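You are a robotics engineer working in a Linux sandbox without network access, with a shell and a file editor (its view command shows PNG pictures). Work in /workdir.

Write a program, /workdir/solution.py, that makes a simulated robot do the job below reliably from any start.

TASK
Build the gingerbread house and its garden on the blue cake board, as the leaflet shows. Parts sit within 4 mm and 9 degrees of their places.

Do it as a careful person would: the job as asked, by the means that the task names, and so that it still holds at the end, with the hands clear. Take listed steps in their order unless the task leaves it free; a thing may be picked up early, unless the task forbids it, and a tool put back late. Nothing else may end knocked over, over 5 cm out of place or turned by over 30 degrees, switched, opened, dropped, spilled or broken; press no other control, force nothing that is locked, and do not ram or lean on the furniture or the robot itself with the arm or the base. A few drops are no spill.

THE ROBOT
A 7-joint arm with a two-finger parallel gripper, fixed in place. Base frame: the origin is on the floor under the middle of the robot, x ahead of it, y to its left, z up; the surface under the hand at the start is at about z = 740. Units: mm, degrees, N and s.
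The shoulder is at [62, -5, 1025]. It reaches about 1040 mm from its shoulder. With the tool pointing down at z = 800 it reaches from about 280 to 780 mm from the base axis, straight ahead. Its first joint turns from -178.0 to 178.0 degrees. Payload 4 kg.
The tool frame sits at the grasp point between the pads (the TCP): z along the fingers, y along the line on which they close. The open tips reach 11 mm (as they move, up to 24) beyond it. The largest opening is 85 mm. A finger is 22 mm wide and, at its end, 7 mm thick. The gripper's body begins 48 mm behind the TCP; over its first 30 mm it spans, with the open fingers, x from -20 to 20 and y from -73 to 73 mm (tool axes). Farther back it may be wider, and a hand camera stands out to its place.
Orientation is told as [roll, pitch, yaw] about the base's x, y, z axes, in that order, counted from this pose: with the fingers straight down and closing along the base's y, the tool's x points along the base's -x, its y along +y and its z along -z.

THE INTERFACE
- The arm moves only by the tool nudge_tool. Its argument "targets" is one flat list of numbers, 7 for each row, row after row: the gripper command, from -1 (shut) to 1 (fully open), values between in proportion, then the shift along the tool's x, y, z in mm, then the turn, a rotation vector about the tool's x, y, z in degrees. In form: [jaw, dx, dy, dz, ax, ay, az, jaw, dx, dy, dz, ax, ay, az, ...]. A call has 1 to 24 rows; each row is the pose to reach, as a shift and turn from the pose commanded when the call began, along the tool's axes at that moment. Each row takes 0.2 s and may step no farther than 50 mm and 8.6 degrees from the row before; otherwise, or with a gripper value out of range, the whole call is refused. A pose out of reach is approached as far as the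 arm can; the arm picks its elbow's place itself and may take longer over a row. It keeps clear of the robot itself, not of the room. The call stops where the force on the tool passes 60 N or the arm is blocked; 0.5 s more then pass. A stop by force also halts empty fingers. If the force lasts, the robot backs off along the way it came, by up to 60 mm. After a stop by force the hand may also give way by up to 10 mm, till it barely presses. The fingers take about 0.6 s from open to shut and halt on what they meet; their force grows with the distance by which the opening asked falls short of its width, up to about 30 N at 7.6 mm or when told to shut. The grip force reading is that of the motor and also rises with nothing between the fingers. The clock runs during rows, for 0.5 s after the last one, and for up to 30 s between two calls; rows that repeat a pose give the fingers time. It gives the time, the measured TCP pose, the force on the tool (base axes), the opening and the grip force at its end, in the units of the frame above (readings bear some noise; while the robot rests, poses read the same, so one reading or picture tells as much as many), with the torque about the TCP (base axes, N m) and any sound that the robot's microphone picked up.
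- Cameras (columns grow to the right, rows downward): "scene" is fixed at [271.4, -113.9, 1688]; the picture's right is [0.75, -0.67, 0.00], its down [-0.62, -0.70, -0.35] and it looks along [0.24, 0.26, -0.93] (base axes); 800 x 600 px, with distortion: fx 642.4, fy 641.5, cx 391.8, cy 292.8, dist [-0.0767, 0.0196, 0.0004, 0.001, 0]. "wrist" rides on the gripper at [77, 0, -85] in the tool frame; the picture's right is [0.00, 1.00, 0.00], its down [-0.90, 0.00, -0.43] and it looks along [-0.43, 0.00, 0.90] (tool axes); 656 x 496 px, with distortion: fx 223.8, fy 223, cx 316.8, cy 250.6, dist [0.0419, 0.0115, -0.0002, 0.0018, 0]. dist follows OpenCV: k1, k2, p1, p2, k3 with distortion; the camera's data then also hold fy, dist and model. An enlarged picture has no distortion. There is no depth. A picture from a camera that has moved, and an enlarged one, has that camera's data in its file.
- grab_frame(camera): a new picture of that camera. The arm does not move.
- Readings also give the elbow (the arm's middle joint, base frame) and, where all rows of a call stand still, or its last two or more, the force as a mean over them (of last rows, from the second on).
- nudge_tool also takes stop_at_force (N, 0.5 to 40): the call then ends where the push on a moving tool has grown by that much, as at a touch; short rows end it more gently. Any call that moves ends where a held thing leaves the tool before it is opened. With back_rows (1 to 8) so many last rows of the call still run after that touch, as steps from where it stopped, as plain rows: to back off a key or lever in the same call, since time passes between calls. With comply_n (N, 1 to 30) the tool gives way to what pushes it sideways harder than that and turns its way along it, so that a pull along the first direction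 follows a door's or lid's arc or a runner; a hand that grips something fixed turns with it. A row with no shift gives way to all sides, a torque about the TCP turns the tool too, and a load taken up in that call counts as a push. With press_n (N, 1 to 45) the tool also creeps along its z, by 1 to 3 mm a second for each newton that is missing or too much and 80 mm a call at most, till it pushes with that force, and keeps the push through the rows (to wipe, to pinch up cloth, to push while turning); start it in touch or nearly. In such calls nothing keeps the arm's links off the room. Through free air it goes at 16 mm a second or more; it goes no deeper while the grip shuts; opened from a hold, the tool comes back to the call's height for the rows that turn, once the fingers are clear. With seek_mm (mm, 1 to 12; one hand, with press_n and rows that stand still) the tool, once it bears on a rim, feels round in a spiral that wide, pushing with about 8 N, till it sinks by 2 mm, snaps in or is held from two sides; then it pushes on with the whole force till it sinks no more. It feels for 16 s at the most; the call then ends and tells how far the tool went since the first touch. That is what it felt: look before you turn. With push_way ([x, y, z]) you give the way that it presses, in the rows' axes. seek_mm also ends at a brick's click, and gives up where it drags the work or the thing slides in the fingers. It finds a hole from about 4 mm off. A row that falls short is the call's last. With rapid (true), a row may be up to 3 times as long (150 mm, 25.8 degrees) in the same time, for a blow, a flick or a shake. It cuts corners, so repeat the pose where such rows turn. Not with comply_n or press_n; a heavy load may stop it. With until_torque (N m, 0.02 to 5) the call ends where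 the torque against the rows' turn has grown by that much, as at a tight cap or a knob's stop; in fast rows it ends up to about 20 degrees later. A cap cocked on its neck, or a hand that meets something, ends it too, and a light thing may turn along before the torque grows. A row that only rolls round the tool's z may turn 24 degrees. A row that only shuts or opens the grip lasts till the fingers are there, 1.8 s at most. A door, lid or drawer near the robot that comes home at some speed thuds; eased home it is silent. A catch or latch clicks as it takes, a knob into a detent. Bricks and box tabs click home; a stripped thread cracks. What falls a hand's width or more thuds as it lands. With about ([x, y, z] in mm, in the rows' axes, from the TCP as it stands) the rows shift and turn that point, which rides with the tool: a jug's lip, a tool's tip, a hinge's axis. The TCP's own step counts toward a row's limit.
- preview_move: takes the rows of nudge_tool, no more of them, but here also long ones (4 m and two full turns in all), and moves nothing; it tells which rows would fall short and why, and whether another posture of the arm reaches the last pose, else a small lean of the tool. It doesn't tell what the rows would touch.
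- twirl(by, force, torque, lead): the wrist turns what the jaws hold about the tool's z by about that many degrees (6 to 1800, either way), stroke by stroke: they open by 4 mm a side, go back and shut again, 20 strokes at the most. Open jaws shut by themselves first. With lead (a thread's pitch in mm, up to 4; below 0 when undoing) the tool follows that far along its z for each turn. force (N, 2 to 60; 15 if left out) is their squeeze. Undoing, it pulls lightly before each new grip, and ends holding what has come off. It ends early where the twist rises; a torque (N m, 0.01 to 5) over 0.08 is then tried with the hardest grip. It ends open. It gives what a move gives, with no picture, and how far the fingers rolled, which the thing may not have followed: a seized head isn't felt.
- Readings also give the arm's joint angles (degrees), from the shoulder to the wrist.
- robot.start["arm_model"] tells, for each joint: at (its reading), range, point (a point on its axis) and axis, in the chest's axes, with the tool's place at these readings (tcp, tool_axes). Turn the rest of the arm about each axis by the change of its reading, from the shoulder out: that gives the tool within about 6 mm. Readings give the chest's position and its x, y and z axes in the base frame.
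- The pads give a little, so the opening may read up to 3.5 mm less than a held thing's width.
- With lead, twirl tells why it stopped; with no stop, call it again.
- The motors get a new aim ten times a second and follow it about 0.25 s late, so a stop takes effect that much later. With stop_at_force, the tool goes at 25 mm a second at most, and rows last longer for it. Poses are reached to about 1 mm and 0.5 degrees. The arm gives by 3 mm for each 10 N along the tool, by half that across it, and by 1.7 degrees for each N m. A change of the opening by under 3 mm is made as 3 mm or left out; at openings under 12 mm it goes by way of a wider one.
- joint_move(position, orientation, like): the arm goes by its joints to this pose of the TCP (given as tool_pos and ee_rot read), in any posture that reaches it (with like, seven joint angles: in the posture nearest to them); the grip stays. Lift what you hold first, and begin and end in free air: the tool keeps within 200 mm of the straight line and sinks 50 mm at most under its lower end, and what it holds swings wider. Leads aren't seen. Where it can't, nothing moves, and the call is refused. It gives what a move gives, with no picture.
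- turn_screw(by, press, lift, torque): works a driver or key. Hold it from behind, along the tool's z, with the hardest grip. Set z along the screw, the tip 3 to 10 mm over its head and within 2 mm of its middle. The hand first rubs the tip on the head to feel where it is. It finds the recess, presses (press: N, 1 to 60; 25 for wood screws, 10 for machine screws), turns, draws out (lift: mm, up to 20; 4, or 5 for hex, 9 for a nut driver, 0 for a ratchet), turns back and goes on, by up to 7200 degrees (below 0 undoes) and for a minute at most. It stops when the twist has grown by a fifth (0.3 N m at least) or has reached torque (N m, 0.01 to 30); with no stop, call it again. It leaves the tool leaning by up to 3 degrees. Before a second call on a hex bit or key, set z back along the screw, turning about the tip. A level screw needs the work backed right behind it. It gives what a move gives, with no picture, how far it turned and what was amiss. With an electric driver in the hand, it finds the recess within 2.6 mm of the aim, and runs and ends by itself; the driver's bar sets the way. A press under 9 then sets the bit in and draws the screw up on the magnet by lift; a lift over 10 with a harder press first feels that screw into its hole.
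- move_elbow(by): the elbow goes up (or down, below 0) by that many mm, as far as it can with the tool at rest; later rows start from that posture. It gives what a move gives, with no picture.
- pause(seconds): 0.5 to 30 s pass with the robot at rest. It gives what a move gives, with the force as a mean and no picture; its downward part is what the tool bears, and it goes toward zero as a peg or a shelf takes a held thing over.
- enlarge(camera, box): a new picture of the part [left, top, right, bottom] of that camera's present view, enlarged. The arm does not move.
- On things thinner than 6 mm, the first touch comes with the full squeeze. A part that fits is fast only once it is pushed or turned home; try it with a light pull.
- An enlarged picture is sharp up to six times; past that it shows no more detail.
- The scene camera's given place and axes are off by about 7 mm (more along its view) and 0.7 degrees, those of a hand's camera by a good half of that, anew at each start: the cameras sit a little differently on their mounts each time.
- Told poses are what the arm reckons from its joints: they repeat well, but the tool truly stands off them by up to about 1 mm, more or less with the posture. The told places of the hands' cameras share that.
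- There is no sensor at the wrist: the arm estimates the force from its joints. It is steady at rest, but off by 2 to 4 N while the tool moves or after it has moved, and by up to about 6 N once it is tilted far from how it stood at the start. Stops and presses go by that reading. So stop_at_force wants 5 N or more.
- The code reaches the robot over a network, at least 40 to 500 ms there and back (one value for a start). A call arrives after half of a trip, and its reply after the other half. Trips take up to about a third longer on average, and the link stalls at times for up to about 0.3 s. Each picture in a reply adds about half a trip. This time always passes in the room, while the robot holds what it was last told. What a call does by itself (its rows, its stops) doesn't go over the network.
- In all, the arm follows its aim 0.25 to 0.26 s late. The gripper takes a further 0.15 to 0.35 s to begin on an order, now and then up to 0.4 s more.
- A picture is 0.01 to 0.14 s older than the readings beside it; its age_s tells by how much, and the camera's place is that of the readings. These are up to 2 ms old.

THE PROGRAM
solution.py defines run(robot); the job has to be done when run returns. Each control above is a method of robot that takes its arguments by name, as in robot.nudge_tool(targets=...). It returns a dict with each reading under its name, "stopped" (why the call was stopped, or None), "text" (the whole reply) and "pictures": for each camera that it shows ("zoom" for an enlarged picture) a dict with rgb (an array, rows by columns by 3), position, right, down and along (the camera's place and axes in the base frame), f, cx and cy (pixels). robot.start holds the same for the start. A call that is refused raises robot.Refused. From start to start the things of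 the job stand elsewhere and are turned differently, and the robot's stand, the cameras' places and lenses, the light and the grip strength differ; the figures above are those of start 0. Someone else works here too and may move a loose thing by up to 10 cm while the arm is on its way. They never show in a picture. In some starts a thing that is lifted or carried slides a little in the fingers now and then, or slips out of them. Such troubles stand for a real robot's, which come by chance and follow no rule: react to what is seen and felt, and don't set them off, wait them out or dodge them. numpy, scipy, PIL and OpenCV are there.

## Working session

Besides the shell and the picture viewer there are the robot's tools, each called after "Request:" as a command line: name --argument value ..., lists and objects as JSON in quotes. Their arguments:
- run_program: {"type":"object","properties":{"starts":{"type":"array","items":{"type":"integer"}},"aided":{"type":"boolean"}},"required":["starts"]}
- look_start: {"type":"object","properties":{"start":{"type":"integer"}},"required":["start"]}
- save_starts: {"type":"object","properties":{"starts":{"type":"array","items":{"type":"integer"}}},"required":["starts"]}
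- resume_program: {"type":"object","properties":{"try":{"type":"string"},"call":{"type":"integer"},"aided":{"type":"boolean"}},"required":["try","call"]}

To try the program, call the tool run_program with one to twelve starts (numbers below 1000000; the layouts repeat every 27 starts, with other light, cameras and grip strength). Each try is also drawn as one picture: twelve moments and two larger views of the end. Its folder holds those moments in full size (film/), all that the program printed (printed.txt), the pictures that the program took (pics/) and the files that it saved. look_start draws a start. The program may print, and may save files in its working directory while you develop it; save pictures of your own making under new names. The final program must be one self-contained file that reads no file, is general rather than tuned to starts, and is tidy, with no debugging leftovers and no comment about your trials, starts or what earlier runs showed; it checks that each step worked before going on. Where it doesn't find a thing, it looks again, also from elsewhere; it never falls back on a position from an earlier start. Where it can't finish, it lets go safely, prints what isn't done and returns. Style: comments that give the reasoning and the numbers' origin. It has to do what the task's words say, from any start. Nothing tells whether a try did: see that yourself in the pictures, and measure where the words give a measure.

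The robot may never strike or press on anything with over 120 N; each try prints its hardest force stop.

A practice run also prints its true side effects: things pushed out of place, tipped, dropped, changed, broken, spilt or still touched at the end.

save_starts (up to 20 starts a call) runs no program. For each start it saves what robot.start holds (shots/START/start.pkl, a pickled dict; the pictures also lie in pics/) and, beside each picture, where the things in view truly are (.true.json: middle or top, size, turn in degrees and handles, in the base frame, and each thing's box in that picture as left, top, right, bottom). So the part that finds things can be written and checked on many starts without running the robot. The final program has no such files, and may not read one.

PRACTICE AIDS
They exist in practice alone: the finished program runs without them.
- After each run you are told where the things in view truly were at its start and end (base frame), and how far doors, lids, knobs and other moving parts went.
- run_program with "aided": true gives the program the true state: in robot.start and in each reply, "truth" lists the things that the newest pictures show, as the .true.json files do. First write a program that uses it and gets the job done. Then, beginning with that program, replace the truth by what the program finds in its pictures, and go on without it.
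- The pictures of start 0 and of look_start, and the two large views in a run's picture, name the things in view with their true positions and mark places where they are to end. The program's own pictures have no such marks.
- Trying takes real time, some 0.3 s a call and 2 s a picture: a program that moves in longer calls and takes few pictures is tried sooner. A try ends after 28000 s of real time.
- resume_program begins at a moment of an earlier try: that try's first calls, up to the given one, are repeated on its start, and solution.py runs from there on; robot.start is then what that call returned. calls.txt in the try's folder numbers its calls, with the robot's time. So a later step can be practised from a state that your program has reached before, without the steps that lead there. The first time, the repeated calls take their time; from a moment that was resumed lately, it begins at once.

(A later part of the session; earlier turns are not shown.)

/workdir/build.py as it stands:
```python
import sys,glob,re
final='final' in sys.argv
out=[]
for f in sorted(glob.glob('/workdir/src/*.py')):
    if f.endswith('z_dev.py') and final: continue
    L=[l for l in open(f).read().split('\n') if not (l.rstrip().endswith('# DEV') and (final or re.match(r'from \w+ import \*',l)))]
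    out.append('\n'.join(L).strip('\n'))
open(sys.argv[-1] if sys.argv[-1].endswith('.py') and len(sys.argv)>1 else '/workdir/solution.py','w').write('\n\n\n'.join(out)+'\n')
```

Request:
run_program --starts '[58,68,71,74,60]' --aided true

```text
start 58: the program ran to its end; ended at 612 s after 285 calls; force stops 0; side effects: none; picture: runs/033_start58/film.png
truly, at the start (base frame, mm): blue cake board middle [587.0, 319.0, 754.0], turned -90.0 degrees; gingerbread window gable middle [611.0, 548.0, 803.0], turned -87.0 degrees; gingerbread door gable middle [656.0, 550.0, 803.0], turned -87.0 degrees; gingerbread side piece middle [386.0, 538.0, 781.0], turned -87.0 degrees; gingerbread side piece middle [431.0, 540.0, 781.0], turned -87.0 degrees; gingerbread roof piece middle [478.0, 96.0, 762.0], turned -2.0 degrees; gingerbread roof piece middle [570.0, 92.0, 762.0], turned -2.0 degrees; gingerbread chimney middle [647.0, 89.0, 768.0], turned -92.0 degrees; forked tree half middle [521.0, 544.0, 783.0], turned -87.0 degrees; pointed tree half middle [566.0, 546.0, 793.0], turned -87.0 degrees; gingerbread figure middle [476.0, 542.0, 783.0], turned -87.0 degrees; red lollipop middle [627.0, 49.0, 757.0], turned 9.0 degrees; yellow lollipop middle [665.0, 153.0, 753.0], turned 72.0 degrees; gingerbread fence middle [373.0, 100.0, 766.0], turned -92.0 degrees; gingerbread fence middle [415.0, 98.0, 766.0], turned -92.0 degrees; dolly peg middle [400.0, 651.0, 747.0], turned -85.0 degrees
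truly, at the end (base frame, mm): blue cake board middle [587.0, 319.0, 754.0], turned -90.0 degrees; gingerbread window gable middle [679.0, 319.0, 807.0], turned -90.0 degrees; gingerbread door gable middle [600.0, 320.0, 807.0], turned -91.0 degrees; gingerbread roof piece middle [640.0, 357.0, 847.0], turned 89.0 degrees; gingerbread roof piece middle [638.0, 282.0, 847.0], turned 89.0 degrees; gingerbread chimney middle [639.0, 320.0, 876.0], turned -91.0 degrees; forked tree half middle [556.0, 408.0, 787.0], turned -90.0 degrees; pointed tree half middle [556.0, 408.0, 797.0], turned 180.0 degrees; gingerbread figure middle [556.0, 237.0, 787.0], turned -90.0 degrees; red lollipop middle [529.0, 345.0, 788.0], turned 158.0 degrees; yellow lollipop middle [529.0, 293.0, 788.0], turned 140.0 degrees; gingerbread fence middle [489.0, 392.0, 770.0], turned -90.0 degrees; gingerbread fence middle [488.0, 248.0, 770.0], turned -90.0 degrees
All parts are in their places.

start 68: the program ran to its end; ended at 645 s after 307 calls; force stops 0; side effects: none; picture: runs/033_start68/film.png
truly, at the start (base frame, mm): blue cake board middle [583.0, 222.0, 754.0], turned -91.0 degrees; gingerbread window gable middle [641.0, 445.0, 803.0], turned -91.0 degrees; gingerbread door gable middle [686.0, 444.0, 803.0], turned -91.0 degrees; gingerbread side piece middle [416.0, 447.0, 781.0], turned -91.0 degrees; gingerbread side piece middle [461.0, 447.0, 781.0], turned -91.0 degrees; gingerbread roof piece middle [510.0, -6.0, 762.0], turned -3.0 degrees; gingerbread roof piece middle [602.0, -11.0, 762.0], turned -3.0 degrees; gingerbread chimney middle [666.0, -12.0, 768.0], turned 5.0 degrees; forked tree half middle [551.0, 446.0, 783.0],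 turned -91.0 degrees; pointed tree half middle [596.0, 445.0, 793.0], turned -91.0 degrees; gingerbread figure middle [506.0, 446.0, 783.0], turned -91.0 degrees; red lollipop middle [676.0, -63.0, 784.0], turned -93.0 degrees; yellow lollipop middle [706.0, 39.0, 753.0], turned 152.0 degrees; gingerbread fence middle [405.0, -1.0, 766.0], turned -93.0 degrees; gingerbread fence middle [447.0, -3.0, 766.0], turned -93.0 degrees; slotted holder middle [551.0, 446.0, 749.0], turned -91.0 degrees
truly, at the end (base frame, mm): blue cake board middle [583.0, 222.0, 754.0], turned -91.0 degrees; gingerbread window gable middle [674.0, 221.0, 807.0], turned -91.0 degrees; gingerbread door gable middle [596.0, 222.0, 807.0], turned -91.0 degrees; gingerbread roof piece middle [637.0, 259.0, 847.0], turned 89.0 degrees; gingerbread roof piece middle [634.0, 184.0, 847.0], turned 89.0 degrees; gingerbread chimney middle [635.0, 222.0, 876.0], turned 89.0 degrees; forked tree half middle [553.0, 311.0, 787.0], turned -91.0 degrees; pointed tree half middle [553.0, 311.0, 797.0], turned 179.0 degrees; gingerbread figure middle [551.0, 141.0, 787.0], turned -91.0 degrees; red lollipop middle [523.0, 249.0, 788.0], turned -61.0 degrees; yellow lollipop middle [522.0, 197.0, 788.0], turned 154.0 degrees; gingerbread fence middle [487.0, 296.0, 770.0], turned -92.0 degrees; gingerbread fence middle [483.0, 152.0, 770.0], turned -91.0 degrees; slotted holder middle [551.0, 446.0, 749.0], turned -91.0 degrees; flat holder middle [545.0, -8.0, 752.0], turned -93.0 degrees; dolly peg middle [450.0, 551.0, 747.0], turned -85.0 degrees
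chimney: the fingers didn't close on it
All parts are in their places.

start 71: the program ran to its end; ended at 1128 s after 449 calls; force stops 0; side effects: none; picture: runs/033_start71/film.png
truly, at the start (base frame, mm): blue cake board middle [238.0, 464.0, 754.0], turned 38.0 degrees; gingerbread window gable middle [160.0, 700.0, 803.0], turned -47.0 degrees; gingerbread door gable middle [193.0, 731.0, 803.0], turned -47.0 degrees; gingerbread side piece middle [-4.0, 546.0, 781.0], turned -47.0 degrees; gingerbread side piece middle [28.0, 577.0, 781.0], turned -47.0 degrees; gingerbread roof piece middle [386.0, 290.0, 762.0], turned 45.0 degrees; gingerbread roof piece middle [451.0, 355.0, 762.0], turned 45.0 degrees; gingerbread chimney middle [551.0, 424.0, 758.0], turned -45.0 degrees; forked tree half middle [94.0, 638.0, 783.0], turned -47.0 degrees; pointed tree half middle [127.0, 669.0, 793.0], turned -47.0 degrees; gingerbread figure middle [61.0, 608.0, 783.0], turned -47.0 degrees; red lollipop middle [508.0, 463.0, 752.0], turned 143.0 degrees; yellow lollipop middle [486.0, 411.0, 760.0], turned 119.0 degrees; gingerbread fence middle [312.0, 216.0, 766.0], turned -45.0 degrees; gingerbread fence middle [341.0, 245.0, 766.0], turned -45.0 degrees; dolly peg middle [-72.0, 637.0, 747.0], turned -40.0 degrees
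truly, at the end (base frame, mm): blue cake board middle [238.0, 464.0, 754.0], turned 38.0 degrees; gingerbread window gable middle [182.0, 536.0, 807.0], turned -142.0 degrees; gingerbread door gable middle [231.0, 475.0, 807.0], turned -142.0 degrees; gingerbread side piece middle [241.0, 532.0, 785.0], turned -52.0 degrees; gingerbread roof piece middle [177.0, 483.0, 847.0], turned 38.0 degrees; gingerbread roof piece middle [235.0, 529.0, 847.0], turned 38.0 degrees; gingerbread chimney middle [206.0, 506.0, 875.0], turned 38.0 degrees; forked tree half middle [188.0, 385.0, 787.0], turned -142.0 degrees; pointed tree half middle [188.0, 385.0, 797.0], turned -52.0 degrees; gingerbread figure middle [61.0, 608.0, 783.0], turned -47.0 degrees; red lollipop middle [255.0, 401.0, 788.0], turned -106.0 degrees; yellow lollipop middle [243.0, 430.0, 778.0], turned -99.0 degrees; gingerbread fence middle [312.0, 216.0, 766.0], turned -45.0 degrees; gingerbread fence middle [341.0, 245.0, 766.0], turned -45.0 degrees; flat holder middle [411.0, 315.0, 752.0], turned -45.0 degrees; slotted holder middle [94.0, 638.0, 749.0], turned -47.0 degrees
red lollipop: the arm was stopped: stopped in row 8: the force on the tool changed by as much as was asked; the commanded pose now lies on the row's line, as far along as the tool got
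yellow lollipop: it isn't where it was
yellow lollipop: no grip can take it there
yellow lollipop: no grip can take it there
yellow lollipop: no grip can take it there
yellow lollipop: no grip can take it there
yellow lollipop: no grip can take it there
yellow lollipop: no grip can take it there
yellow lollipop: no grip can take it there
Stopped: too many setbacks. Not in place: yellow lollipop, figure, left fence, right fence.

start 74: the program ran to its end; ended at 486 s after 207 calls; force stops 0; side effects: none; picture: runs/033_start74/film.png
truly, at the start (base frame, mm): blue cake board middle [588.0, 310.0, 754.0], turned -93.0 degrees; gingerbread window gable middle [580.0, 548.0, 803.0], turned -87.0 degrees; gingerbread door gable middle [625.0, 550.0, 803.0], turned -87.0 degrees; gingerbread side piece middle [355.0, 536.0, 781.0], turned -87.0 degrees; gingerbread side piece middle [400.0, 538.0, 781.0], turned -87.0 degrees; gingerbread roof piece middle [478.0, 82.0, 762.0], turned 0.0 degrees; gingerbread roof piece middle [570.0, 82.0, 762.0], turned 0.0 degrees; gingerbread chimney middle [705.0, 79.0, 756.0], turned -11.0 degrees; forked tree half middle [490.0, 543.0, 783.0], turned -87.0 degrees; pointed tree half middle [535.0, 546.0, 793.0], turned -87.0 degrees; gingerbread figure middle [445.0, 541.0, 783.0], turned -87.0 degrees; red lollipop middle [376.0, 143.0, 757.0], turned -68.0 degrees; yellow lollipop middle [650.0, 127.0, 784.0], turned -90.0 degrees; gingerbread fence middle [373.0, 82.0, 766.0], turned -90.0 degrees; gingerbread fence middle [415.0, 82.0, 766.0], turned -90.0 degrees; slotted holder middle [490.0, 543.0, 749.0], turned -87.0 degrees
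truly, at the end (base frame, mm): blue cake board middle [588.0, 310.0, 754.0], turned -93.0 degrees; gingerbread window gable middle [679.0, 306.0, 807.0], turned -93.0 degrees; gingerbread door gable middle [601.0, 310.0, 807.0], turned -93.0 degrees; gingerbread roof piece middle [642.0, 345.0, 847.0], turned 87.0 degrees; gingerbread roof piece middle [638.0, 270.0, 847.0], turned 87.0 degrees; gingerbread chimney middle [705.0, 79.0, 756.0], turned -11.0 degrees; forked tree half middle [490.0, 543.0, 783.0], turned -87.0 degrees; pointed tree half middle [535.0, 546.0, 793.0], turned -87.0 degrees; gingerbread figure middle [445.0, 541.0, 783.0], turned -87.0 degrees; red lollipop middle [376.0, 143.0, 757.0], turned -68.0 degrees; yellow lollipop middle [650.0, 127.0, 784.0], turned -90.0 degrees; gingerbread fence middle [373.0, 82.0, 766.0], turned -90.0 degrees; gingerbread fence middle [415.0, 82.0, 766.0], turned -90.0 degrees
chimney: no grip can take it there
chimney: no grip can take it there
chimney: no grip can take it there
chimney: no grip can take it there
chimney: no grip can take it there
chimney: no grip can take it there
chimney: no grip can take it there
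chimney: no grip can take it there
Stopped: too many setbacks. Not in place: chimney, forked tree half, pointed tree half, red lollipop, yellow lollipop, figure, left fence, right fence.

start 60: the program ran to its end; ended at 664 s after 325 calls; force stops 0; side effects: none; picture: runs/033_start60/film.png
truly, at the start (base frame, mm): blue cake board middle [578.0, 207.0, 754.0], turned -88.0 degrees; gingerbread window gable middle [578.0, 429.0, 803.0], turned -92.0 degrees; gingerbread door gable middle [623.0, 427.0, 803.0], turned -92.0 degrees; gingerbread side piece middle [353.0, 436.0, 781.0], turned -92.0 degrees; gingerbread side piece middle [398.0, 435.0, 781.0], turned -92.0 degrees; gingerbread roof piece middle [478.0, -18.0, 762.0], turned 0.0 degrees; gingerbread roof piece middle [570.0, -18.0, 762.0], turned 0.0 degrees; gingerbread chimney middle [648.0, -18.0, 768.0], turned -90.0 degrees; forked tree half middle [488.0, 432.0, 783.0], turned -92.0 degrees; pointed tree half middle [533.0, 430.0, 793.0], turned -92.0 degrees; gingerbread figure middle [443.0, 433.0, 783.0], turned -92.0 degrees; red lollipop middle [647.0, -66.0, 784.0], turned -90.0 degrees; yellow lollipop middle [650.0, 27.0, 784.0], turned -90.0 degrees; gingerbread fence middle [373.0, -18.0, 766.0], turned -90.0 degrees; gingerbread fence middle [415.0, -18.0, 766.0], turned -90.0 degrees; slotted holder middle [488.0, 432.0, 749.0], turned -92.0 degrees
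truly, at the end (base frame, mm): blue cake board middle [578.0, 207.0, 754.0], turned -88.0 degrees; gingerbread window gable middle [669.0, 212.0, 807.0], turned -88.0 degrees; gingerbread door gable middle [590.0, 208.0, 807.0], turned -88.0 degrees; gingerbread roof piece middle [628.0, 247.0, 847.0], turned 92.0 degrees; gingerbread roof piece middle [630.0, 173.0, 847.0], turned 92.0 degrees; gingerbread chimney middle [630.0, 210.0, 876.0], turned 92.0 degrees; forked tree half middle [542.0, 295.0, 787.0], turned -87.0 degrees; pointed tree half middle [542.0, 295.0, 797.0], turned -178.0 degrees; gingerbread figure middle [551.0, 124.0, 787.0], turned -87.0 degrees; red lollipop middle [518.0, 229.0, 788.0], turned -43.0 degrees; yellow lollipop middle [521.0, 182.0, 788.0], turned -118.0 degrees; gingerbread fence middle [476.0, 276.0, 770.0], turned -88.0 degrees; gingerbread fence middle [482.0, 131.0, 770.0], turned -88.0 degrees; slotted holder middle [488.0, 432.0, 749.0], turned -92.0 degrees
All parts are in their places.
```

```bash
cd /workdir && python dev/sum.py runs/033_* | cut -c1-220 | head -120
```

```text
== runs/033_start58 plans 15 end [612/107]
   437 plan yellow lollipop 16.71 flat holder w 22.61 tilts 24.52 39.08
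== runs/033_start60 plans 17 end [664/90]
   488 left fence: left 4.29 6.06 TRUE [-1.  -1.2  3.4] tilt 6
   576 right fence: left 3.72 6.25 TRUE [-0.9 -0.9  3.4] tilt 6
   624 right fence: left 3.85 6.40 TRUE [ 0.1 -0.   3.4] tilt 6
== runs/033_start68 plans 16 end [644/122]
   309 SETBACK chimney the fingers didn't close on it
   455 plan yellow lollipop 13.66 flat holder w 22.00 tilts 5.70 19.08
== runs/033_start71 plans 18 end [1122/212]
   133 window gable: left 4.20 4.23 TRUE [2.7 0.6 4. ] tilt 4
   171 window gable: left 4.33 4.26 TRUE [2.8 0.6 4. ] tilt 4
   237 door gable: left 4.08 4.45 TRUE [2.6 0.2 4. ] tilt 4
   498 forked tree half: left 3.43 7.44 TRUE [0.1 0.1 3. ] tilt 7
   588 plan red lollipop 14.36 flat holder w 21.71 tilts 6.64 24.23
   687    arm [266.4, 407.9, 831.8] [-3.7, -35.1, -155.2] o22.1 g6.1 F[2.0, -0.8, 0.8] q[62, 56, 23, 72, -33, 91, -9] stopped in row 8: the force on the tool
   687 SETBACK red lollipop the arm was stopped: stopped in row 8: the force on the tool changed by as much as was asked; the commanded pose now lies on the 
   711 red lollipop: hold q0.65/0.00 s0.39 n94 [ true-est [ 4.2 -0.3  8.7] tilt 78/81 yaw -132
   714 red lollipop: hold q0.64/0.00 s0.39 n96 [ true-est [ 3.9 -0.7  8.7] tilt 78/81 yaw -132
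   727 red lollipop: left 8.45 1.45 TRUE [  80.9 -180.   -30.6] tilt 80
   733 plan red lollipop 7.03 board w 22.00 tilts 24.76 55.00
   791 plan yellow lollipop 12.12 flat holder w 22.60 tilts 0.38 0.92
   912 SETBACK yellow lollipop it isn't where it was
   943 SETBACK yellow lollipop no grip can take it there
== runs/033_start74 plans 6 end [480/97]
   301 SETBACK chimney no grip can take it there
   324 SETBACK chimney no grip can take it there
   347 SETBACK chimney no grip can take it there
   370 SETBACK chimney no grip can take it there
   394 SETBACK chimney no grip can take it there
   417 SETBACK chimney no grip can take it there
   442 SETBACK chimney no grip can take it there
   467 SETBACK chimney no grip can take it there
```

View /workdir/runs/033_start74/film.png

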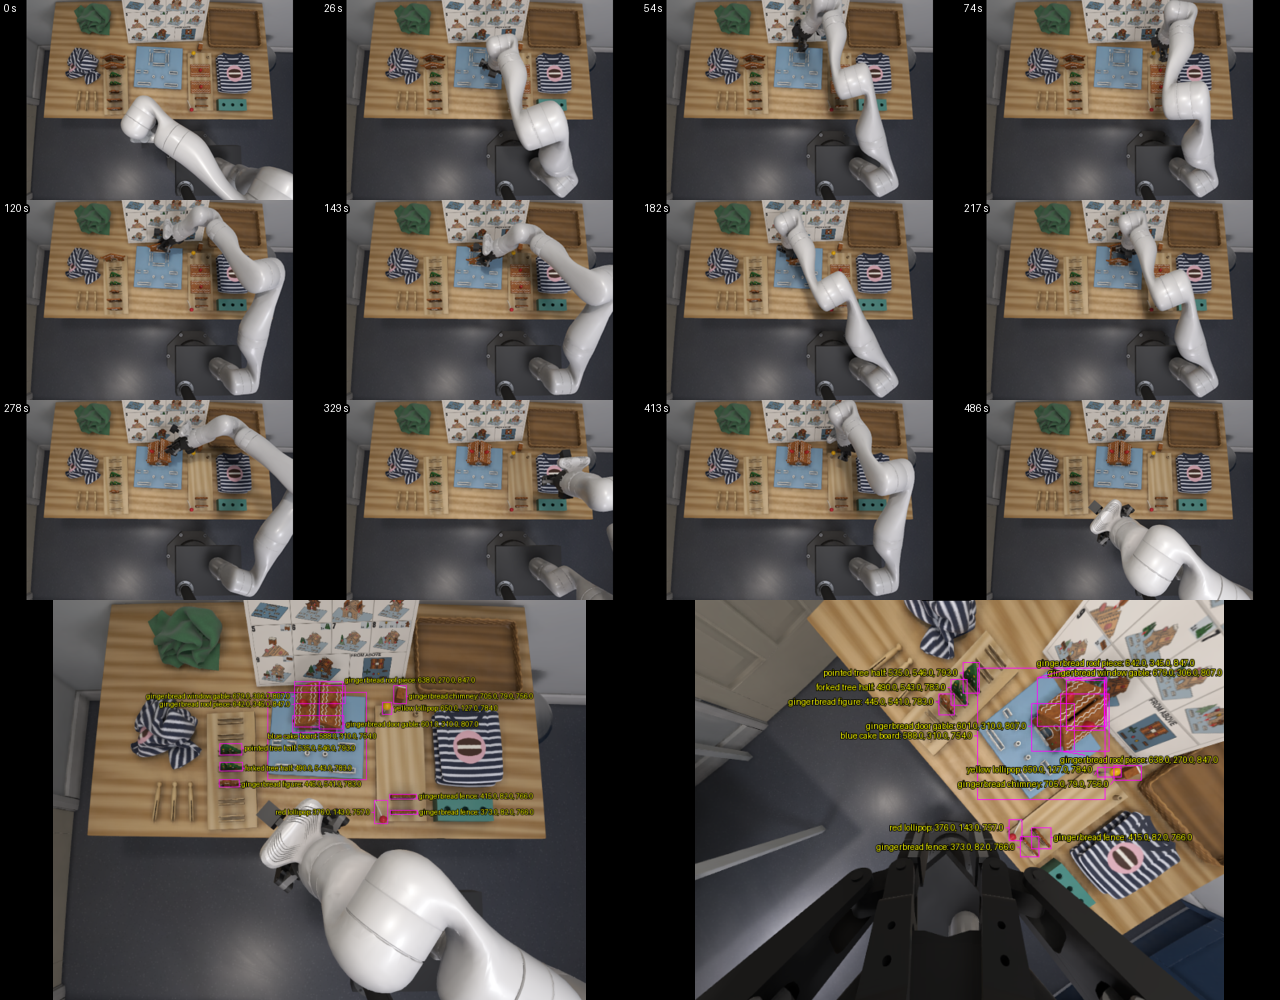

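```bash
cd /workdir && grep -v "   arm" runs/033_start74/log.txt | sed -n '/^ *2[6-9][0-9]/,$p' | cut -c1-200 | head -50; cat replay.py; cat dev/dumpstate.py; cat dev/why.py | head -60
```

```text
import sys,pickle,os,glob,subprocess,importlib.util,traceback,json,numpy as np
def load():
    p='/tmp/sol_%d.py'%os.getpid(); subprocess.run(['python','/workdir/build.py',p]); sp=importlib.util.spec_from_file_location('sol',p); m=importlib.util.module_from_spec(sp); sp.loader.exec_module(m); return m
class End(BaseException): pass
class Replay:
    replay=True
    class Refused(Exception): pass
    def __init__(s,d,limit=10**9):
        s.f=open(d+'/tape.txt'); s.n=0; s.limit=limit
        s.pics=sorted(glob.glob(d+'/pics/*.png'),key=lambda p:int(os.path.basename(p).split('_')[0]))
        s.start=s.fill(json.loads(s.f.readline()))
    def fill(s,r):
        import cv2
        for cam,p in (r.get('pictures') or {}).items():
            f=next((f for f in s.pics if f.endswith('_'+cam+'.png')),None)
            if f is None: raise End('pictures ended')
            s.pics.remove(f)
            for k in ('position','right','down','along','dist'):
                if k in p: p[k]=np.array(p[k])
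            p['rgb']=np.ascontiguousarray(cv2.imread(f)[...,::-1])
        return r
    def __getattr__(s,name):
        def call(**kw):
            l=s.f.readline()
            if not l: raise End('tape ended')
            n,r=json.loads(l)
            s.n+=1
            if s.n>s.limit: raise End('limit')
            if n!=name: raise End('diverged at call %d: %s vs %s'%(s.n,name,n))
            if isinstance(r,str): raise s.Refused(r)
            s.m._state['truth']=r.get('truth') or s.m._state.get('truth')
            return s.fill(r)
        return call
def truth(start):
    th=[]
    for c in ('scene','wrist'):
        for t in json.load(open(f'/workdir/shots/{start%27}/pics/000_{c}.true.json'))['things']:
            if not any(u['name']==t['name'] and u['centre']==t['centre'] for u in th): th.append(t)
    return th
def replay(d,show=True,limit=10**9,m=None):
    m=m or load(); o=d+'/re'; os.makedirs(o,exist_ok=True)
    for f in glob.glob(o+'/*'): os.remove(f)
    m._state.update(dir=o,show=show,n=0)
    Replay.m=m
    try: m.run(Replay(d,limit))
    except End as e: print(e)
    return m
if __name__=='__main__': replay(sys.argv[1].rstrip('/'),limit=int(sys.argv[2]) if len(sys.argv)>2 else 10**9)
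import sys; sys.path.insert(0,'/workdir')
from replay import *
m=load()
for d in sys.argv[1:]:
    keep={}
    orig=m.Builder.fit_in
    def stop(s,part): keep['b']=s.bench; raise End('ok')
    m.Builder.fit_in=stop
    replay('/workdir/runs/'+d,False,m=m); m.Builder.fit_in=orig
    if 'b' not in keep: continue
    b=keep['b']; s=int(d.split('start')[1])
    pickle.dump({t.name:(t.T,t.base and t.base.name) for t in b.things},open(f'/workdir/dev/state{s%27}.pkl','wb'))
    print(d,[np.round([*m.apply(m.inv(b.flat.T),x.T[:3,3])[:2],m.heading(m.inv(b.flat.T)@x.T)]) for x in (b.board,b.slotted,b.leaflet)],np.round(m.apply(m.inv(b.leaflet.T),b.board.T[:3,3])))
import sys; sys.path.insert(0,'/workdir/dev')
from plantest import *
np.set_printoptions(suppress=True,precision=1,linewidth=200)
def why(n,name,ends=True):
    B=setup(n); b=B.bench; P=B.planner; ch=B.arm.chain
    for p in b.parts:
        if p.name==name: break
        p.T,p.base=b.board.T@p.goal,b.board
    print(n,name,'at',p.T[:3,3],'shoulder',ch.shoulder)
    for g in p.kind.grips[::2]:
        row=[]
        for T in [p.T]+[b.board.T@p.goal@f for f in p.kind.flips][:2]:
            t=T@g.T; ps=np.array([t,m.shifted(t,110*m.Z),m.shifted(t@m.STANDOFF,30*m.Z)]); q,ok=ch.solve(ps)
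            row.append('tilt%3.0f st%s q7%5.0f q6%4.0f ok%s cr%.1f'%(m.angle(t[:3,2],-m.Z),ch.stretch(ps).round(),np.degrees(q[0,6]),np.degrees(q[0,5]),ok*1,P.crowding(p,T,g)))
        print(' | '.join(row))
if __name__=='__main__': why(int(sys.argv[1]),sys.argv[2])
```

```bash
cd /workdir && cat src/z_dev.py; cat src/d_arm.py
```

```text
import json, time, os
_t0=time.process_time(); _state={'t':0,'n':0,'dir':'.'}
def _fmt(a):
    if type(a).__name__=='Fit':
        if a.T is None: return 'none'
        e=Rotation.from_matrix(a.T[:3,:3]).as_euler('ZYX',degrees=True)
        return 'q%.2f/%.2f s%.2f n%d at %s ypr %s'%(a.quality,a.weakest,a.support,a.count,np.round(a.T[:3,3],1),np.round(e,1))
    if isinstance(a,dict) and 'tool_pos' in a:
        _state['t']=a['t']; return '%s %s o%s g%s F%s q%s %s %s'%(a['tool_pos'],a['ee_rot'],a['opening'],a['grasp_force'],a['force'],[round(x) for x in a['joint angles']],a.get('stopped') or '',a.get('heard') or '')
    if isinstance(a,np.ndarray): return str(np.round(a,2))
    if isinstance(a,(float,np.floating)): return '%.2f'%a
    return str(a)
def log(*a):
    np.set_printoptions(suppress=True,linewidth=200)
    s=' '.join(_fmt(x) for x in a)
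    with open(_state['dir']+'/log.txt','a') as f: print('[%.0f/%.0f]'%(_state['t'],time.process_time()-_t0),s,file=f)
def record(view,picture,arm):
    _state['n']+=1; view.n=_state['n']; known=_state.setdefault('known',[]); b=_state.get('bench')
    for t in _truth():
        same=[k for k in known if k['name']==t['name']]; d=[np.linalg.norm(np.subtract(k['centre'],t['centre'])) for k in same]
        if b.held and _is(b.held,t) and np.linalg.norm(apply(arm.T@b.in_hand,b.held.solid.middle)-t['centre'])<25: continue
        if not same or min(d)>2.5 or abs(same[int(np.argmin(d))]['tilt']-t['tilt'])>4:
            if same and _state['n']>7: log('MOVED',t['name'],t['centre'],t['yaw'],t['tilt'],'pic',_state['n'])
            known.insert(0,t)
def _truth():
    t=_state.get('truth') or []
    return t.get('things',[]) if isinstance(t,dict) else t
def _is(part,t): return part.name.replace('left ','').replace('right ','') in t['name']
def true_err(part,bench):
    B=[t for t in _truth() if 'board' in t['name']]; c=[t for t in _truth() if _is(part,t)]
    if not B or not c: return ''
    B=pose((*B[0]['centre'][:2],BOARD_TOP),z=heading(bench.board.T)); g=apply(part.goal,part.solid.middle)
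    t=min(c,key=lambda t:np.linalg.norm(apply(B,g)-t['centre']))
    return 'TRUE %s tilt %s'%(np.round(apply(inv(B),t['centre'])-g,1),t['tilt'])
def true_off(part,T):
    if T is None: return ''
    c=[t for t in _truth() if _is(part,t)]
    if not c: return ''
    t=min(c,key=lambda t:np.linalg.norm(apply(T,part.solid.middle)-t['centre']))
    return 'true-est %s tilt %s/%.0f yaw %s/%.0f'%(np.round(apply(inv(T),t['centre'])-part.solid.middle,1),t['tilt'],angle(T[:3,2],Z),t['yaw'],heading(T))
def show(tag,views,items,bench=None):
    if not _state.get('show'): return
    for v in views:
        im=np.ascontiguousarray((255*(v.rgb[...,::-1]/255)**.75).astype(np.uint8))
        sets=[(s,T,v,[x for i,x in enumerate(items) if i!=j],(0,255,0)) for j,(s,T) in enumerate(items)]
        if bench is not None and bench.held:
            b=copy.copy(v); b.screens=v.screens[:1]; sets.append((*bench.screens(v.T@inv(bench.arm.camera))[1],b,items,(255,0,255)))
        for s,T,w,o,c in sets:
            if np.linalg.norm(v.project(apply(T,s.middle))-v.size/2)>2000: continue
            e=Edges(s,T,w,o)
            for uv,r in zip(v.project(apply(T,e.p)),e.rim):
                if r or c[0]: cv2.circle(im,tuple(int(x) for x in np.round(uv*8)),6,c if r else (255,255,0),-1,cv2.LINE_AA,3)
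        cv2.imwrite(_state['dir']+'/%03d_%s.jpg'%(v.n,tag.replace(' ','_')),im)
def _plain(x):
    if isinstance(x,dict): return {k:_plain(v) for k,v in x.items() if k not in ('rgb','text')}
    if isinstance(x,(list,tuple)): return [_plain(v) for v in x]
    if isinstance(x,np.ndarray): return x.tolist()
    return x
class Tape:
    def __init__(s,robot):
        s.r=robot; s.start=robot.start; s.Refused=robot.Refused; s.f=open('tape.txt','w'); print(json.dumps(_plain(robot.start)),file=s.f)
    def __getattr__(s,name):
        def call(**kw):
            try: r=getattr(s.r,name)(**kw)
            except s.Refused as ex:
                print(json.dumps((name,str(ex))),file=s.f,flush=True); raise
            print(json.dumps((name,_plain(r))),file=s.f,flush=True); _state['truth']=r.get('truth') or _state.get('truth'); return r
        return call
MODE='full'
def survey_only(B):
    import pickle
    b=B.bench
    for p in b.parts:
        if p.base is None:
            try:
                if p.T is None: B.finder.seek(p)
                B.finder.study(p)
            except Setback as e: print(p.name,e)
    pickle.dump({t.name:(t.T,t.base and t.base.name) for t in b.things},open(_state['dir']+'/state.pkl','wb'))
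def pinch_test(B):
    arm,b=B.arm,B.bench; f=open('pinch.txt','w')
    for i in (6,2,7,11,12):
        p=b.parts[i]
        try:
            g=B.planner.holds(p,p.T)[0][1]; arm.asked=g.wide; b.travel(p.T@g.T@STANDOFF); B.finder.confirm(p,b.look(bounds(p.solid,p.T,15)))
            T=p.T@g.T; arm.follow([T@STANDOFF@pose(15*Z),T],10,stop_at_force=TOUCH)
            for short in (np.repeat(np.arange(0.5,1.85,0.1),2) if i==6 else [0.7,0.8]*14):
                arm.jaw(g.wide); t0=_state['t']; arm.jaw(g.width-short); dt=_state['t']-t0
                print(p.name,'%.1f'%short,'took %.1f'%dt,'%.1f/%.1f'%(arm.opening,arm.squeeze),file=f,flush=True)
                if i!=6 and arm.squeeze>14: break
            arm.jaw(g.wide); arm.follow([T@STANDOFF],15)
        except Setback as e: print(p.name,e)
from c_vision import *  # DEV

# ------------------------------------------------------------------ the arm

DOWN = pose(y=180)     # the tool's axes when its told orientation is zero


class Setback(Exception):
    """A step didn't go as planned; the job can go on after another look."""


class Chain:
    """The arm's kinematics, from the model that the robot gives at the start."""

    def __init__(self, start):
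        model = start["arm_model"]
        chest = np.eye(4)
        chest[:3, :3], chest[:3, 3] = np.transpose(start["chest axes"]), start["chest position"]
        self.at = np.radians(model["at"])
        # Some room is kept to each limit, as the robot picks its elbow's place itself.
        self.low, self.high = (np.radians(model["range"]) + np.radians([8, -8])).T
        self.axes, self.points = unit(np.array(model["axis"]) @ chest[:3, :3].T), apply(chest, model["point"])
        self.tool = np.eye(4)
        self.tool[:3, :3] = Rotation.from_matrix(chest[:3, :3] @ np.transpose(model["tool_axes"])).as_matrix()
        self.tool[:3, 3] = apply(chest, model["tcp"])
        self.shoulder = np.r_[self.points[0, :2], self.points[1, 2]]
        self.crossers = np.array([np.cross(np.eye(3), axis) for axis in self.axes])

    def forward(self, q):
        """For rows of joint angles: the tool's poses, and each joint's axis and a point on it."""
        R, t = np.tile(np.eye(3), (len(q), 1, 1)), np.zeros((len(q), 3))
        axes, points = np.empty((2, len(q), 7, 3))
        for j, K in enumerate(self.crossers):
            axes[:, j], points[:, j] = R @ self.axes[j], R @ self.points[j] + t
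            turn = (q[:, j] - self.at[j])[:, None, None]
            R = R @ (np.eye(3) + np.sin(turn) * K + (1 - np.cos(turn)) * (K @ K))
            t = points[:, j] - R @ self.points[j]
        T = np.tile(np.eye(4), (len(q), 1, 1))
        T[:, :3, :3], T[:, :3, 3] = R @ self.tool[:3, :3], R @ self.tool[:3, 3] + t
        return T, axes, points

    def stretch(self, T):
        """How far beyond its range each pose takes the wrist: within 728 mm of the
        shoulder (the straight arm has 735) and 250 mm clear of the robot's axis."""
        wrist = T[..., :3, 3] - WRIST_LENGTH * T[..., :3, 2]
        return np.maximum(np.linalg.norm(wrist - self.shoulder, axis=-1) - 728,
                          250 - np.linalg.norm(wrist[..., :2], axis=-1))

    def drawn_in(self, T):
        """The poses, moved level toward the robot as far as it takes to reach them easily."""
        wrist = T[..., :3, 3] - WRIST_LENGTH * T[..., :3, 2] - self.shoulder
        most = np.sqrt((715 ** 2 - wrist[..., 2:] ** 2).clip(0))
        out = wrist * [1, 1, 0]
        return shifted(T, -unit(out) * (np.linalg.norm(out, axis=-1, keepdims=True) - most).clip(0))

    def solve(self, T, roll=150, slack=0):
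        """Joint angles with the elbow up for each pose, and whether they reach it with
        the last joint within roll degrees of its middle and the wrist within slack of its range."""
        T = np.reshape(T, (-1, 4, 4))
        wrist = T[:, :3, 3] - WRIST_LENGTH * T[:, :3, 2] - self.shoulder
        q = np.tile(np.radians([0, 35, 0, 75, 0, 70, 0]), (len(T), 1))
        q[:, 0] = np.arctan2(wrist[:, 1], wrist[:, 0])
        for k in range(30):
            F, axes, points = self.forward(q)
            if k == 0:
                D = np.swapaxes(F[:, :3, :3], 1, 2) @ T[:, :3, :3]
                q[:, 6] = -np.arctan2(D[:, 1, 0] - D[:, 0, 1], D[:, 0, 0] + D[:, 1, 1])
                continue
            # 300 mm of shift weigh as much as a radian of turn.
            turn = Rotation.from_matrix(T[:, :3, :3] @ np.swapaxes(F[:, :3, :3], 1, 2)).as_rotvec()
            error = np.c_[(T[:, :3, 3] - F[:, :3, 3]) / 300, turn][..., None]
            J = np.concatenate([np.cross(axes, F[:, None, :3, 3] - points) / 300, axes], 2)
            drift = np.zeros((len(T), 7, 1))
            drift[:, 2, 0] = -0.3 * q[:, 2] * (k < 22)
            Jt = np.swapaxes(J, 1, 2)
            step = (drift + J @ np.linalg.solve(Jt @ J + 1e-3 * np.eye(6), error - Jt @ drift))[..., 0]
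            q += step * np.minimum(1, 0.4 / np.abs(step).max(1, keepdims=True).clip(1e-9))
            q[:, :6] = q[:, :6].clip(self.low[:6], self.high[:6])
            q[:, 6] = (q[:, 6] + np.pi) % (2 * np.pi) - np.pi
        reached = np.linalg.norm(error[..., 0], axis=1) * 300 < 1 + slack
        return q, reached & (np.abs(q[:, 6]) < np.radians(roll)) & (self.stretch(T) < slack)


class Arm:
    """The robot's controls, and what it last told of itself."""

    def __init__(self, robot):
        self.robot, self.chain = robot, Chain(robot.start)
        self.note(robot.start)
        self.asked = min(85.0, self.opening)
        self.lens = robot.start["pictures"]["wrist"]
        self.told_camera = inv(self.T) @ camera_pose(self.lens)
        self.mount, self.cast = np.eye(4), np.zeros(2)

    @property
    def camera(self):
        """The hand camera's true pose in the tool frame."""
        return self.told_camera @ self.mount

    def note(self, reply, aim=None):
        """Keep the readings, and the commanded pose from which the next rows will count.

        The tool ends about 0.3 mm and 0.15 degrees off that pose, at random. Chasing this
        error only makes the arm hunt, so within three times as much the reading corrects
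        the aim by a small share only. After a stop, the reading is all there is to go by.
        """
        roll, pitch, yaw = reply["ee_rot"]
        self.T = pose(reply["tool_pos"], roll, pitch, yaw) @ DOWN
        self.q = np.radians(reply["joint angles"])
        self.opening, self.squeeze = reply["opening"], reply["grasp_force"]
        self.stopped = reply.get("stopped")
        self.aim = self.T
        if aim is not None and not self.stopped:
            usual, kept = np.repeat([0.9, 0.45], 3), np.repeat([0.8, 0.93], 3)
            self.aim = self.T @ twist(untwist(inv(self.T) @ aim).clip(-usual, usual) * kept)
        log("   arm", reply, None if aim is None else untwist(inv(aim) @ self.T))  # DEV

    def call(self, control, **arguments):
        try:
            return getattr(self.robot, control)(**arguments)
        except self.robot.Refused as refusal:
            raise Setback(f"{control} was refused: {refusal}") from refusal

    def send(self, poses, **options):
        rows = [[2 * self.asked / 85 - 1, *untwist(inv(self.aim) @ T)] for T in poses]
        self.note(self.call("nudge_tool", targets=np.ravel(rows).tolist(), **options), poses[-1])

    def follow(self, path, stride=40, **options):
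        """Go through the poses in straight lines, at most stride mm and 7.5 degrees a row."""
        poses = [self.aim]
        for B in path:
            A = poses[-1]
            distance, turn = apart(A, B)
            rows = int(max(distance / stride, turn / 7.5)) + 1
            poses += [between(A, B, (k + 1) / rows) for k in range(rows)]
        # The first and last steps are halved, so as not to jolt what is held.
        poses[0] = between(poses[0], poses[1], 0.5)
        poses[-1:] = [between(poses[-2], poses[-1], 0.7), poses[-1], poses[-1]]
        for batch in np.array_split(poses, -(-len(poses) // 24)):
            self.send(batch, **options)
            if self.stopped:
                raise Setback(f"the arm was stopped: {self.stopped}")
            distance, turn = apart(self.T, batch[-1])
            if distance > 8 or turn > 1.5:
                raise Setback("the arm fell short of its aim")

    def raise_elbow(self):
        """Over many moves the elbow drifts to one side, which uses up the joints' range."""
        if abs(np.degrees(self.q[2])) > 30:
            with contextlib.suppress(Setback):
                self.note(self.call("move_elbow", by=200), self.aim)

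    def unwind(self, T):
        """If the arm is wound far from its plain posture, go to T by the joints to end in
        that posture. For free air only. If that is refused, the arm works as it is."""
        plain = self.chain.solve([self.T, T])[0]
        if np.degrees(np.abs(self.q - plain[0])[:6].max()) > 45:
            angles = Rotation.from_matrix((T @ DOWN)[:3, :3]).as_euler("xyz", degrees=True)
            with contextlib.suppress(Setback):
                self.note(self.call("joint_move", position=T[:3, 3].tolist(), orientation=angles.tolist(),
                                    like=np.degrees(plain[1]).tolist()))

    def jaw(self, opening):
        self.asked = float(np.clip(opening, 0, 85))
        self.send([self.aim])

    def pinch(self, width, shortfalls):
        """Close on a thing of this width with 2 to 5 N; False if it isn't what was expected.

        The pads' give keeps the squeeze that low while the opening asked lies 0.7 to 1 mm under
        the width. Beyond that come 20 N, which snap gingerbread, so the ask goes down in small
        steps. Changes of under 3 mm aren't made as asked, so each try starts from the open hand.
        """
        wide = self.asked
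        for short in shortfalls:
            self.jaw(width - short)
            log("pinch", width, short, self.opening, self.squeeze)  # DEV
            if self.squeeze > (1.2 if short == shortfalls[-1] else 1.7):
                return abs(self.opening - width) < 2
            self.jaw(wide)
        return False

    def look(self, points, margin):
        """An enlarged hand picture of the part of the view that holds these points."""
        lens = self.lens
        p = apply(inv(self.T @ self.camera), points)
        p = p[:, :2] / p[:, 2:].clip(20)
        p *= 1 + lens["dist"][0] * np.sum(p ** 2, 1, keepdims=True).clip(0, 3)
        uv = p * lens["f"] + (lens["cx"], lens["cy"])
        size = np.array(lens["rgb"].shape[1::-1])
        low, high = (uv.min(0) - margin).clip(0, size), (uv.max(0) + margin).clip(0, size)
        half = size / 2 * np.clip(((high - low) / size).max(), 1 / 5, 1)
        middle = ((low + high) / 2).clip(half, size - half)
        box = np.r_[middle - half, middle + half].round().astype(int)
        picture = self.call("enlarge", camera="wrist", box=box.tolist())["pictures"]["zoom"]
        view = View(picture, camera_pose(picture) @ self.mount, self.cast)
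        record(view, picture, self)  # DEV
        return view
```

```bash
cd /workdir && grep -v "   arm" runs/033_start74/log.txt | grep -i "chimney" | cut -c1-220 | head -20; cat dev/plantest.py
```

```text
[79/23] confirm chimney q0.00/0.00 s0.00 n461 at [648.9  81.5 750. ] ypr [89.8  0.   0. ]
[79/30] search chimney q0.91/0.87 s0.64 n421 at [687.2  82.2 756. ] ypr [-14.6  88.5  -3.3] true-est [ 0.5  0.4 -0.2] tilt 90/88 yaw -11.0/-15
[301/58] study chimney q0.96/0.94 s0.64 n185 at [687.3  82.1 755.7] ypr [-38.6  88.8 -27.3] true-est [ 0.1  0.4 -0.2] tilt 90/89 yaw -11.0/-39
[301/58] SETBACK chimney no grip can take it there
[312/61] confirm chimney q0.91/0.82 s0.65 n260 at [687.3  82.2 756.3] ypr [-18.2  88.8  -6.9]
[324/63] study chimney q0.96/0.95 s0.65 n175 at [687.2  82.  755.6] ypr [-40.   88.7 -28.7] true-est [-0.1  0.6 -0.2] tilt 90/89 yaw -11.0/-40
[324/63] SETBACK chimney no grip can take it there
[335/66] confirm chimney q0.90/0.80 s0.64 n259 at [687.3  82.  756.2] ypr [-21.2  88.8  -9.9]
[347/68] study chimney q0.97/0.96 s0.65 n183 at [687.1  82.1 755.7] ypr [-39.5  88.7 -28.3] true-est [ 0.   0.4 -0.1] tilt 90/89 yaw -11.0/-40
[347/68] SETBACK chimney no grip can take it there
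[358/71] confirm chimney q0.89/0.79 s0.62 n258 at [687.2  82.1 756. ] ypr [-22.4  88.7 -11.1]
[370/73] study chimney q0.98/0.97 s0.66 n184 at [687.2  82.  755.6] ypr [-38.6  88.7 -27.2] true-est [-0.   0.5 -0.2] tilt 90/89 yaw -11.0/-39
[370/73] SETBACK chimney no grip can take it there
[381/76] confirm chimney q0.91/0.81 s0.64 n257 at [687.4  82.  756.1] ypr [-20.7  88.8  -9.4]
[394/78] study chimney q0.98/0.97 s0.65 n181 at [687.2  82.  755.9] ypr [-42.4  88.7 -31. ] true-est [ 0.2  0.5 -0.2] tilt 90/89 yaw -11.0/-42
[394/78] SETBACK chimney no grip can take it there
[405/81] confirm chimney q0.91/0.81 s0.64 n259 at [687.3  82.1 756.4] ypr [-21.1  88.8  -9.8]
[417/83] study chimney q0.98/0.97 s0.66 n178 at [687.2  82.  755.7] ypr [-41.7  88.8 -30.4] true-est [ 0.   0.6 -0.2] tilt 90/89 yaw -11.0/-42
[417/83] SETBACK chimney no grip can take it there
[429/86] confirm chimney q0.91/0.81 s0.63 n258 at [687.2  82.1 756.1] ypr [-23.   88.9 -11.7]
import sys,time; sys.path.insert(0,'/workdir')
from replay import *
m=load(); m._state['dir']='/tmp'
class Fake:
    Refused=Exception
    def __init__(s,n): s.start=pickle.load(open(f'/workdir/shots/{n}/start.pkl','rb'))
def setup(n):
    B=m.Builder(Fake(n)); b=B.bench; T=truth(n); f=f'/workdir/dev/state{n}.pkl'
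    if os.path.exists(f):
        st=pickle.load(open(f,'rb')); by={t.name:t for t in b.things}
        for t in b.things: t.T,t.base=st[t.name][0],by.get(st[t.name][1])
        return B
    g=lambda k:[np.array(t['centre'][:2]) for t in T if k in t['name']]
    bt=[t for t in T if 'board' in t['name']][0]
    b.board.T=m.pose((*bt['centre'][:2],m.BOARD_TOP),z=bt['yaw'])
    hd=lambda d:np.degrees(np.arctan2(d[1],d[0]))
    c=g('forked')[0]; b.slotted.T=m.pose((*c,750),z=hd(g('door')[0]-c))
    r=g('roof'); fe=np.mean(g('fence'),0); r.sort(key=lambda p:np.linalg.norm(p-fe))
    b.flat.T=m.pose((*r[0],750),z=hd(r[1]-fe))@m.pose((35,0,0))
    x=m.apply(m.inv(b.flat.T),b.board.T[:3,3])
    b.leaflet.T=b.flat.T@m.pose((max(200,x[0]+170),x[1],-10),z=-90)
    for p in b.parts: p.T,p.base=p.holder.T@p.rest,p.holder
    return B
def test(n,only=None):
    B=setup(n); b=B.bench; out=[]; t0=time.time()
    for p in b.parts:
        if only is None or any(o in p.name for o in only):
          s=''
          for k in range(3):
            try:
                if p.T is None: s+='LOST'; break
                mv=B.planner.plan(p); c=m._state['cost']
            except m.Setback as e: s+='FAIL'; break
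            s+='%.0f'%c+('' if mv.base is b.board else '>')
            tool=p.T@mv.grip.T; p.T=mv.base.T@mv.place
            if mv.base is b.board: break
          out.append(s)
        p.T,p.base=b.board.T@p.goal,b.board
    print('%2d'%n,'*' if os.path.exists(f'/workdir/dev/state{n}.pkl') else ' ',' '.join('%4s'%o for o in out),' %.0fs'%(time.time()-t0),flush=True)
if __name__=='__main__':
    only=[a for a in sys.argv[1:] if not a.isdigit()] or None
    for n in [int(a) for a in sys.argv[1:] if a.isdigit()] or range(27): test(n,only)
```

```bash
cd /workdir && grep -v "   arm" runs/033_start71/log.txt | awk -F'[[/]' '$2>=585 && $2<=950' | grep -v "confirm\|candidate\|\] board\|holder q" | cut -c1-230 | head -90
```

```text
[588/91] study red lollipop q0.91/0.84 s0.67 n222 at [522.2 481.6 751.1] ypr [  52.1  -86.6 -179.2] true-est [-0.5 -0.1 -0. ] tilt 94/93 yaw 143.0/52
[588/113] plan red lollipop 14.36 flat holder w 21.71 tilts 6.64 24.23
[614/113] take true-est [-0.4 -0.1  0.2] tilt 94/94 yaw 143.0/53
[620/113] pinch 21.71 2.00 21.60 3.60
[630/113] hold q0.94/0.58 s0.44 n30 [-0.41  0.2  -0.32 -0.12 -0.07  0.14] true-est [ 0.4 -0.4  0.4] tilt 81/81 yaw 47.0/-165
[633/113] hold q0.91/0.64 s0.44 n28 [-0.44  0.12 -0.33 -0.36  0.9  -0.28] true-est [ 0.8 -0.3  0. ] tilt 81/80 yaw 47.0/-168
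[633/113] off by 0.81 1.01
[636/113] seated 1.04 0.05
[640/113] MOVED red lollipop [402.0, 339.0, 757.0] 47.00 80 pic 92
[645/114] study red lollipop q0.98/0.96 s0.60 n189 at [419.2 323.  761.7] ypr [-168.1  -71.9  -55.1] true-est [-0.3  0.8 -0.5] tilt 80/80 yaw 47.0/-168
[645/114] left 1.27 1.29 TRUE [  76.9 -141.3  -30.6] tilt 80
[652/115] study red lollipop q0.93/0.81 s0.57 n222 at [419.5 323.  761.9] ypr [135.5 -79.5  -0.1] true-est [-0.5  0.9 -0.8] tilt 80/79 yaw 47.0/135
[652/118] plan red lollipop 5.86 board w 22.00 tilts 44.49 35.00
[667/118] take true-est [ 0.1  0.8 -0.9] tilt 80/80 yaw 47.0/135
[672/118] pinch 22.00 2.00 22.50 4.40
[680/119] hold q0.98/0.97 s0.68 n99 [ 1.19  0.03  0.12 -2.58 -0.91  1.6 ] true-est [1.1 0.3 0.3] tilt 3/3 yaw -54.0/23
[683/119] hold q0.94/0.78 s0.56 n88 [ 0.62  0.04  0.13 -2.53  0.04  1.57] true-est [0.8 0.4 0.5] tilt 1/1 yaw -54.0/23
[683/119] off by 0.84 1.09
[687/119] SETBACK red lollipop the arm was stopped: stopped in row 8: the force on the tool changed by as much as was asked; the commanded pose now lies on the row's line, as far along as the tool got
[711/123] hold q0.65/0.00 s0.39 n94 [-0.02  0.44  0.03 -2.57  0.19  1.63] true-est [ 4.2 -0.3  8.7] tilt 78/81 yaw -132.0/-45
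[714/124] hold q0.64/0.00 s0.39 n96 [-0.1   0.45 -0.   -2.56  0.25  1.62] true-est [ 3.9 -0.7  8.7] tilt 78/81 yaw -132.0/-45
[714/124] off by 0.66 0.22
[717/124] seated 0.89 0.22
[721/124] MOVED red lollipop [429.0, 311.0, 757.0] -134.00 80 pic 104
[727/125] study red lollipop q0.63/0.48 s0.43 n222 at [415.6 324.1 766.3] ypr [-44.9 -76.4   0.2] true-est [-4.6  0.1  3.1] tilt 80/76 yaw -134.0/-45
[727/125] search red lollipop q0.95/0.91 s0.70 n217 at [413.2 327.6 761.2] ypr [101.4  77.5 -32.6] true-est [-0.1  0.4  0.2] tilt 80/79 yaw -134.0/101
[727/125] left 8.45 1.45 TRUE [  80.9 -180.   -30.6] tilt 80
[733/126] study red lollipop q0.95/0.91 s0.65 n222 at [413.5 327.3 761.6] ypr [-45.3 -79.8   0.2] true-est [-0.5 -0.5  0.5] tilt 80/80 yaw -134.0/-45
[733/128] plan red lollipop 7.03 board w 22.00 tilts 24.76 55.00
[754/129] take true-est [-0.5 -0.3  0.6] tilt 80/80 yaw -134.0/-45
[760/129] pinch 22.00 2.00 22.10 4.40
[768/129] hold q0.94/0.86 s0.39 n46 [-0.36  0.04  0.16 -0.79 -0.94 -0.7 ] true-est [-0.7 -0.4  0.5] tilt 1/1 yaw -106.0/-22
[771/129] hold q0.90/0.74 s0.37 n46 [-0.35 -0.02  0.12 -0.56 -1.01 -0.38] true-est [-0.7  0.2 -0.1] tilt 0/0 yaw -106.0/-22
[771/130] off by 0.35 0.53
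[774/130] seated 0.55 0.02
[778/130] MOVED red lollipop [255.0, 401.0, 788.0] -106.00 6 pic 111
[783/131] study red lollipop q0.98/0.98 s0.64 n161 at [256.7 398.8 811.3] ypr [-22.1   2.5   4.8] true-est [-1.3 -0.6  0. ] tilt 6/5 yaw -106.0/-22
[783/131] left 1.04 5.45 TRUE [-1.1 -2.2  0.5] tilt 6
[791/132] study yellow lollipop q0.98/0.96 s0.54 n219 at [505.5 421.1 761.6] ypr [-151.8  -80.4   -0. ] true-est [ 0.4  0.1 -0.1] tilt 80/80 yaw 119.0/-152
[791/150] plan yellow lollipop 12.12 flat holder w 22.60 tilts 0.38 0.92
[820/150] take true-est [ 0.9  0.4 -0.2] tilt 80/80 yaw 119.0/-152
[826/150] pinch 22.60 2.00 22.50 3.40
[834/150] hold q1.00/1.00 s0.64 n89 [-0.61 -0.02 -0.39  0.03 -0.35 -0.09] true-est [0.3 0.  0.4] tilt 82/81 yaw -133.0/-45
[836/151] hold q1.00/1.00 s0.62 n88 [-0.61 -0.02 -0.41  0.05 -0.31 -0.04] true-est [0.2 0.1 0.5] tilt 82/81 yaw -133.0/-45
[836/151] off by 0.11 0.27
[840/151] seated 0.73 0.26
[843/151] MOVED yellow lollipop [435.0, 306.0, 757.0] -133.00 80 pic 118
[848/152] study yellow lollipop q0.96/0.94 s0.56 n234 at [418.8 322.5 761.8] ypr [-44.7 -80.3  -0.1] true-est [-0.8 -0.2 -0.2] tilt 80/80 yaw -133.0/-45
[848/152] left 1.25 0.65 TRUE [  35.1 -187.5  -30.6] tilt 80
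[854/153] study yellow lollipop q0.98/0.98 s0.62 n233 at [418.9 322.5 761.4] ypr [-44.9 -80.2   0.1] true-est [-0.4 -0.3 -0. ] tilt 80/80 yaw -133.0/-45
[854/155] plan yellow lollipop 6.46 board w 22.00 tilts 45.18 35.00
[870/155] take true-est [ 0.2 -0.3 -0.1] tilt 80/80 yaw -133.0/-45
[875/155] pinch 22.00 2.00 22.10 4.70
[883/155] hold q0.96/0.86 s0.64 n99 [-0.65 -0.01  0.24 -0.17  0.02 -0.17] true-est [-0.6  0.2  0.2] tilt 0/0 yaw -57.0/23
[886/156] hold q0.94/0.91 s0.58 n101 [-0.71 -0.05  0.16 -0.21 -0.29 -0.13] true-est [ 0.3 -0.3 -0.5] tilt 1/0 yaw -57.0/23
[886/156] off by 0.40 0.26
[889/156] seated 3.63 0.18
[894/156] MOVED yellow lollipop [243.0, 430.0, 778.0] -99.00 124 pic 125
[898/158] study yellow lollipop q0.09/0.00 s0.03 n156 at [297.9 429.1 813.4] ypr [22.9  1.3  6.1] true-est [-49.4  18.1 -15.2] tilt 124/6 yaw -99.0/23
[912/160] study yellow lollipop q0.07/0.01 s0.02 n354 at [298.1 429.2 813.2] ypr [22.9  1.3  6.7] true-est [-49.6  17.8 -15.3] tilt 124/7 yaw -99.0/23
[912/160] SETBACK yellow lollipop it isn't where it was
[928/164] search yellow lollipop q0.84/0.62 s0.67 n345 at [224.7 429.7 763.8] ypr [  13.8   52.2 -171.4] true-est [-0.3  0.7  0.3] tilt 124/127 yaw -99.0/14
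[943/166] study yellow lollipop q0.97/0.95 s0.78 n219 at [224.  429.4 764.7] ypr [-176.8  -55.  -179.9] true-est [ 0.  -0.6  0.2] tilt 124/125 yaw -99.0/-177
[943/168] SETBACK yellow lollipop no grip can take it there
```

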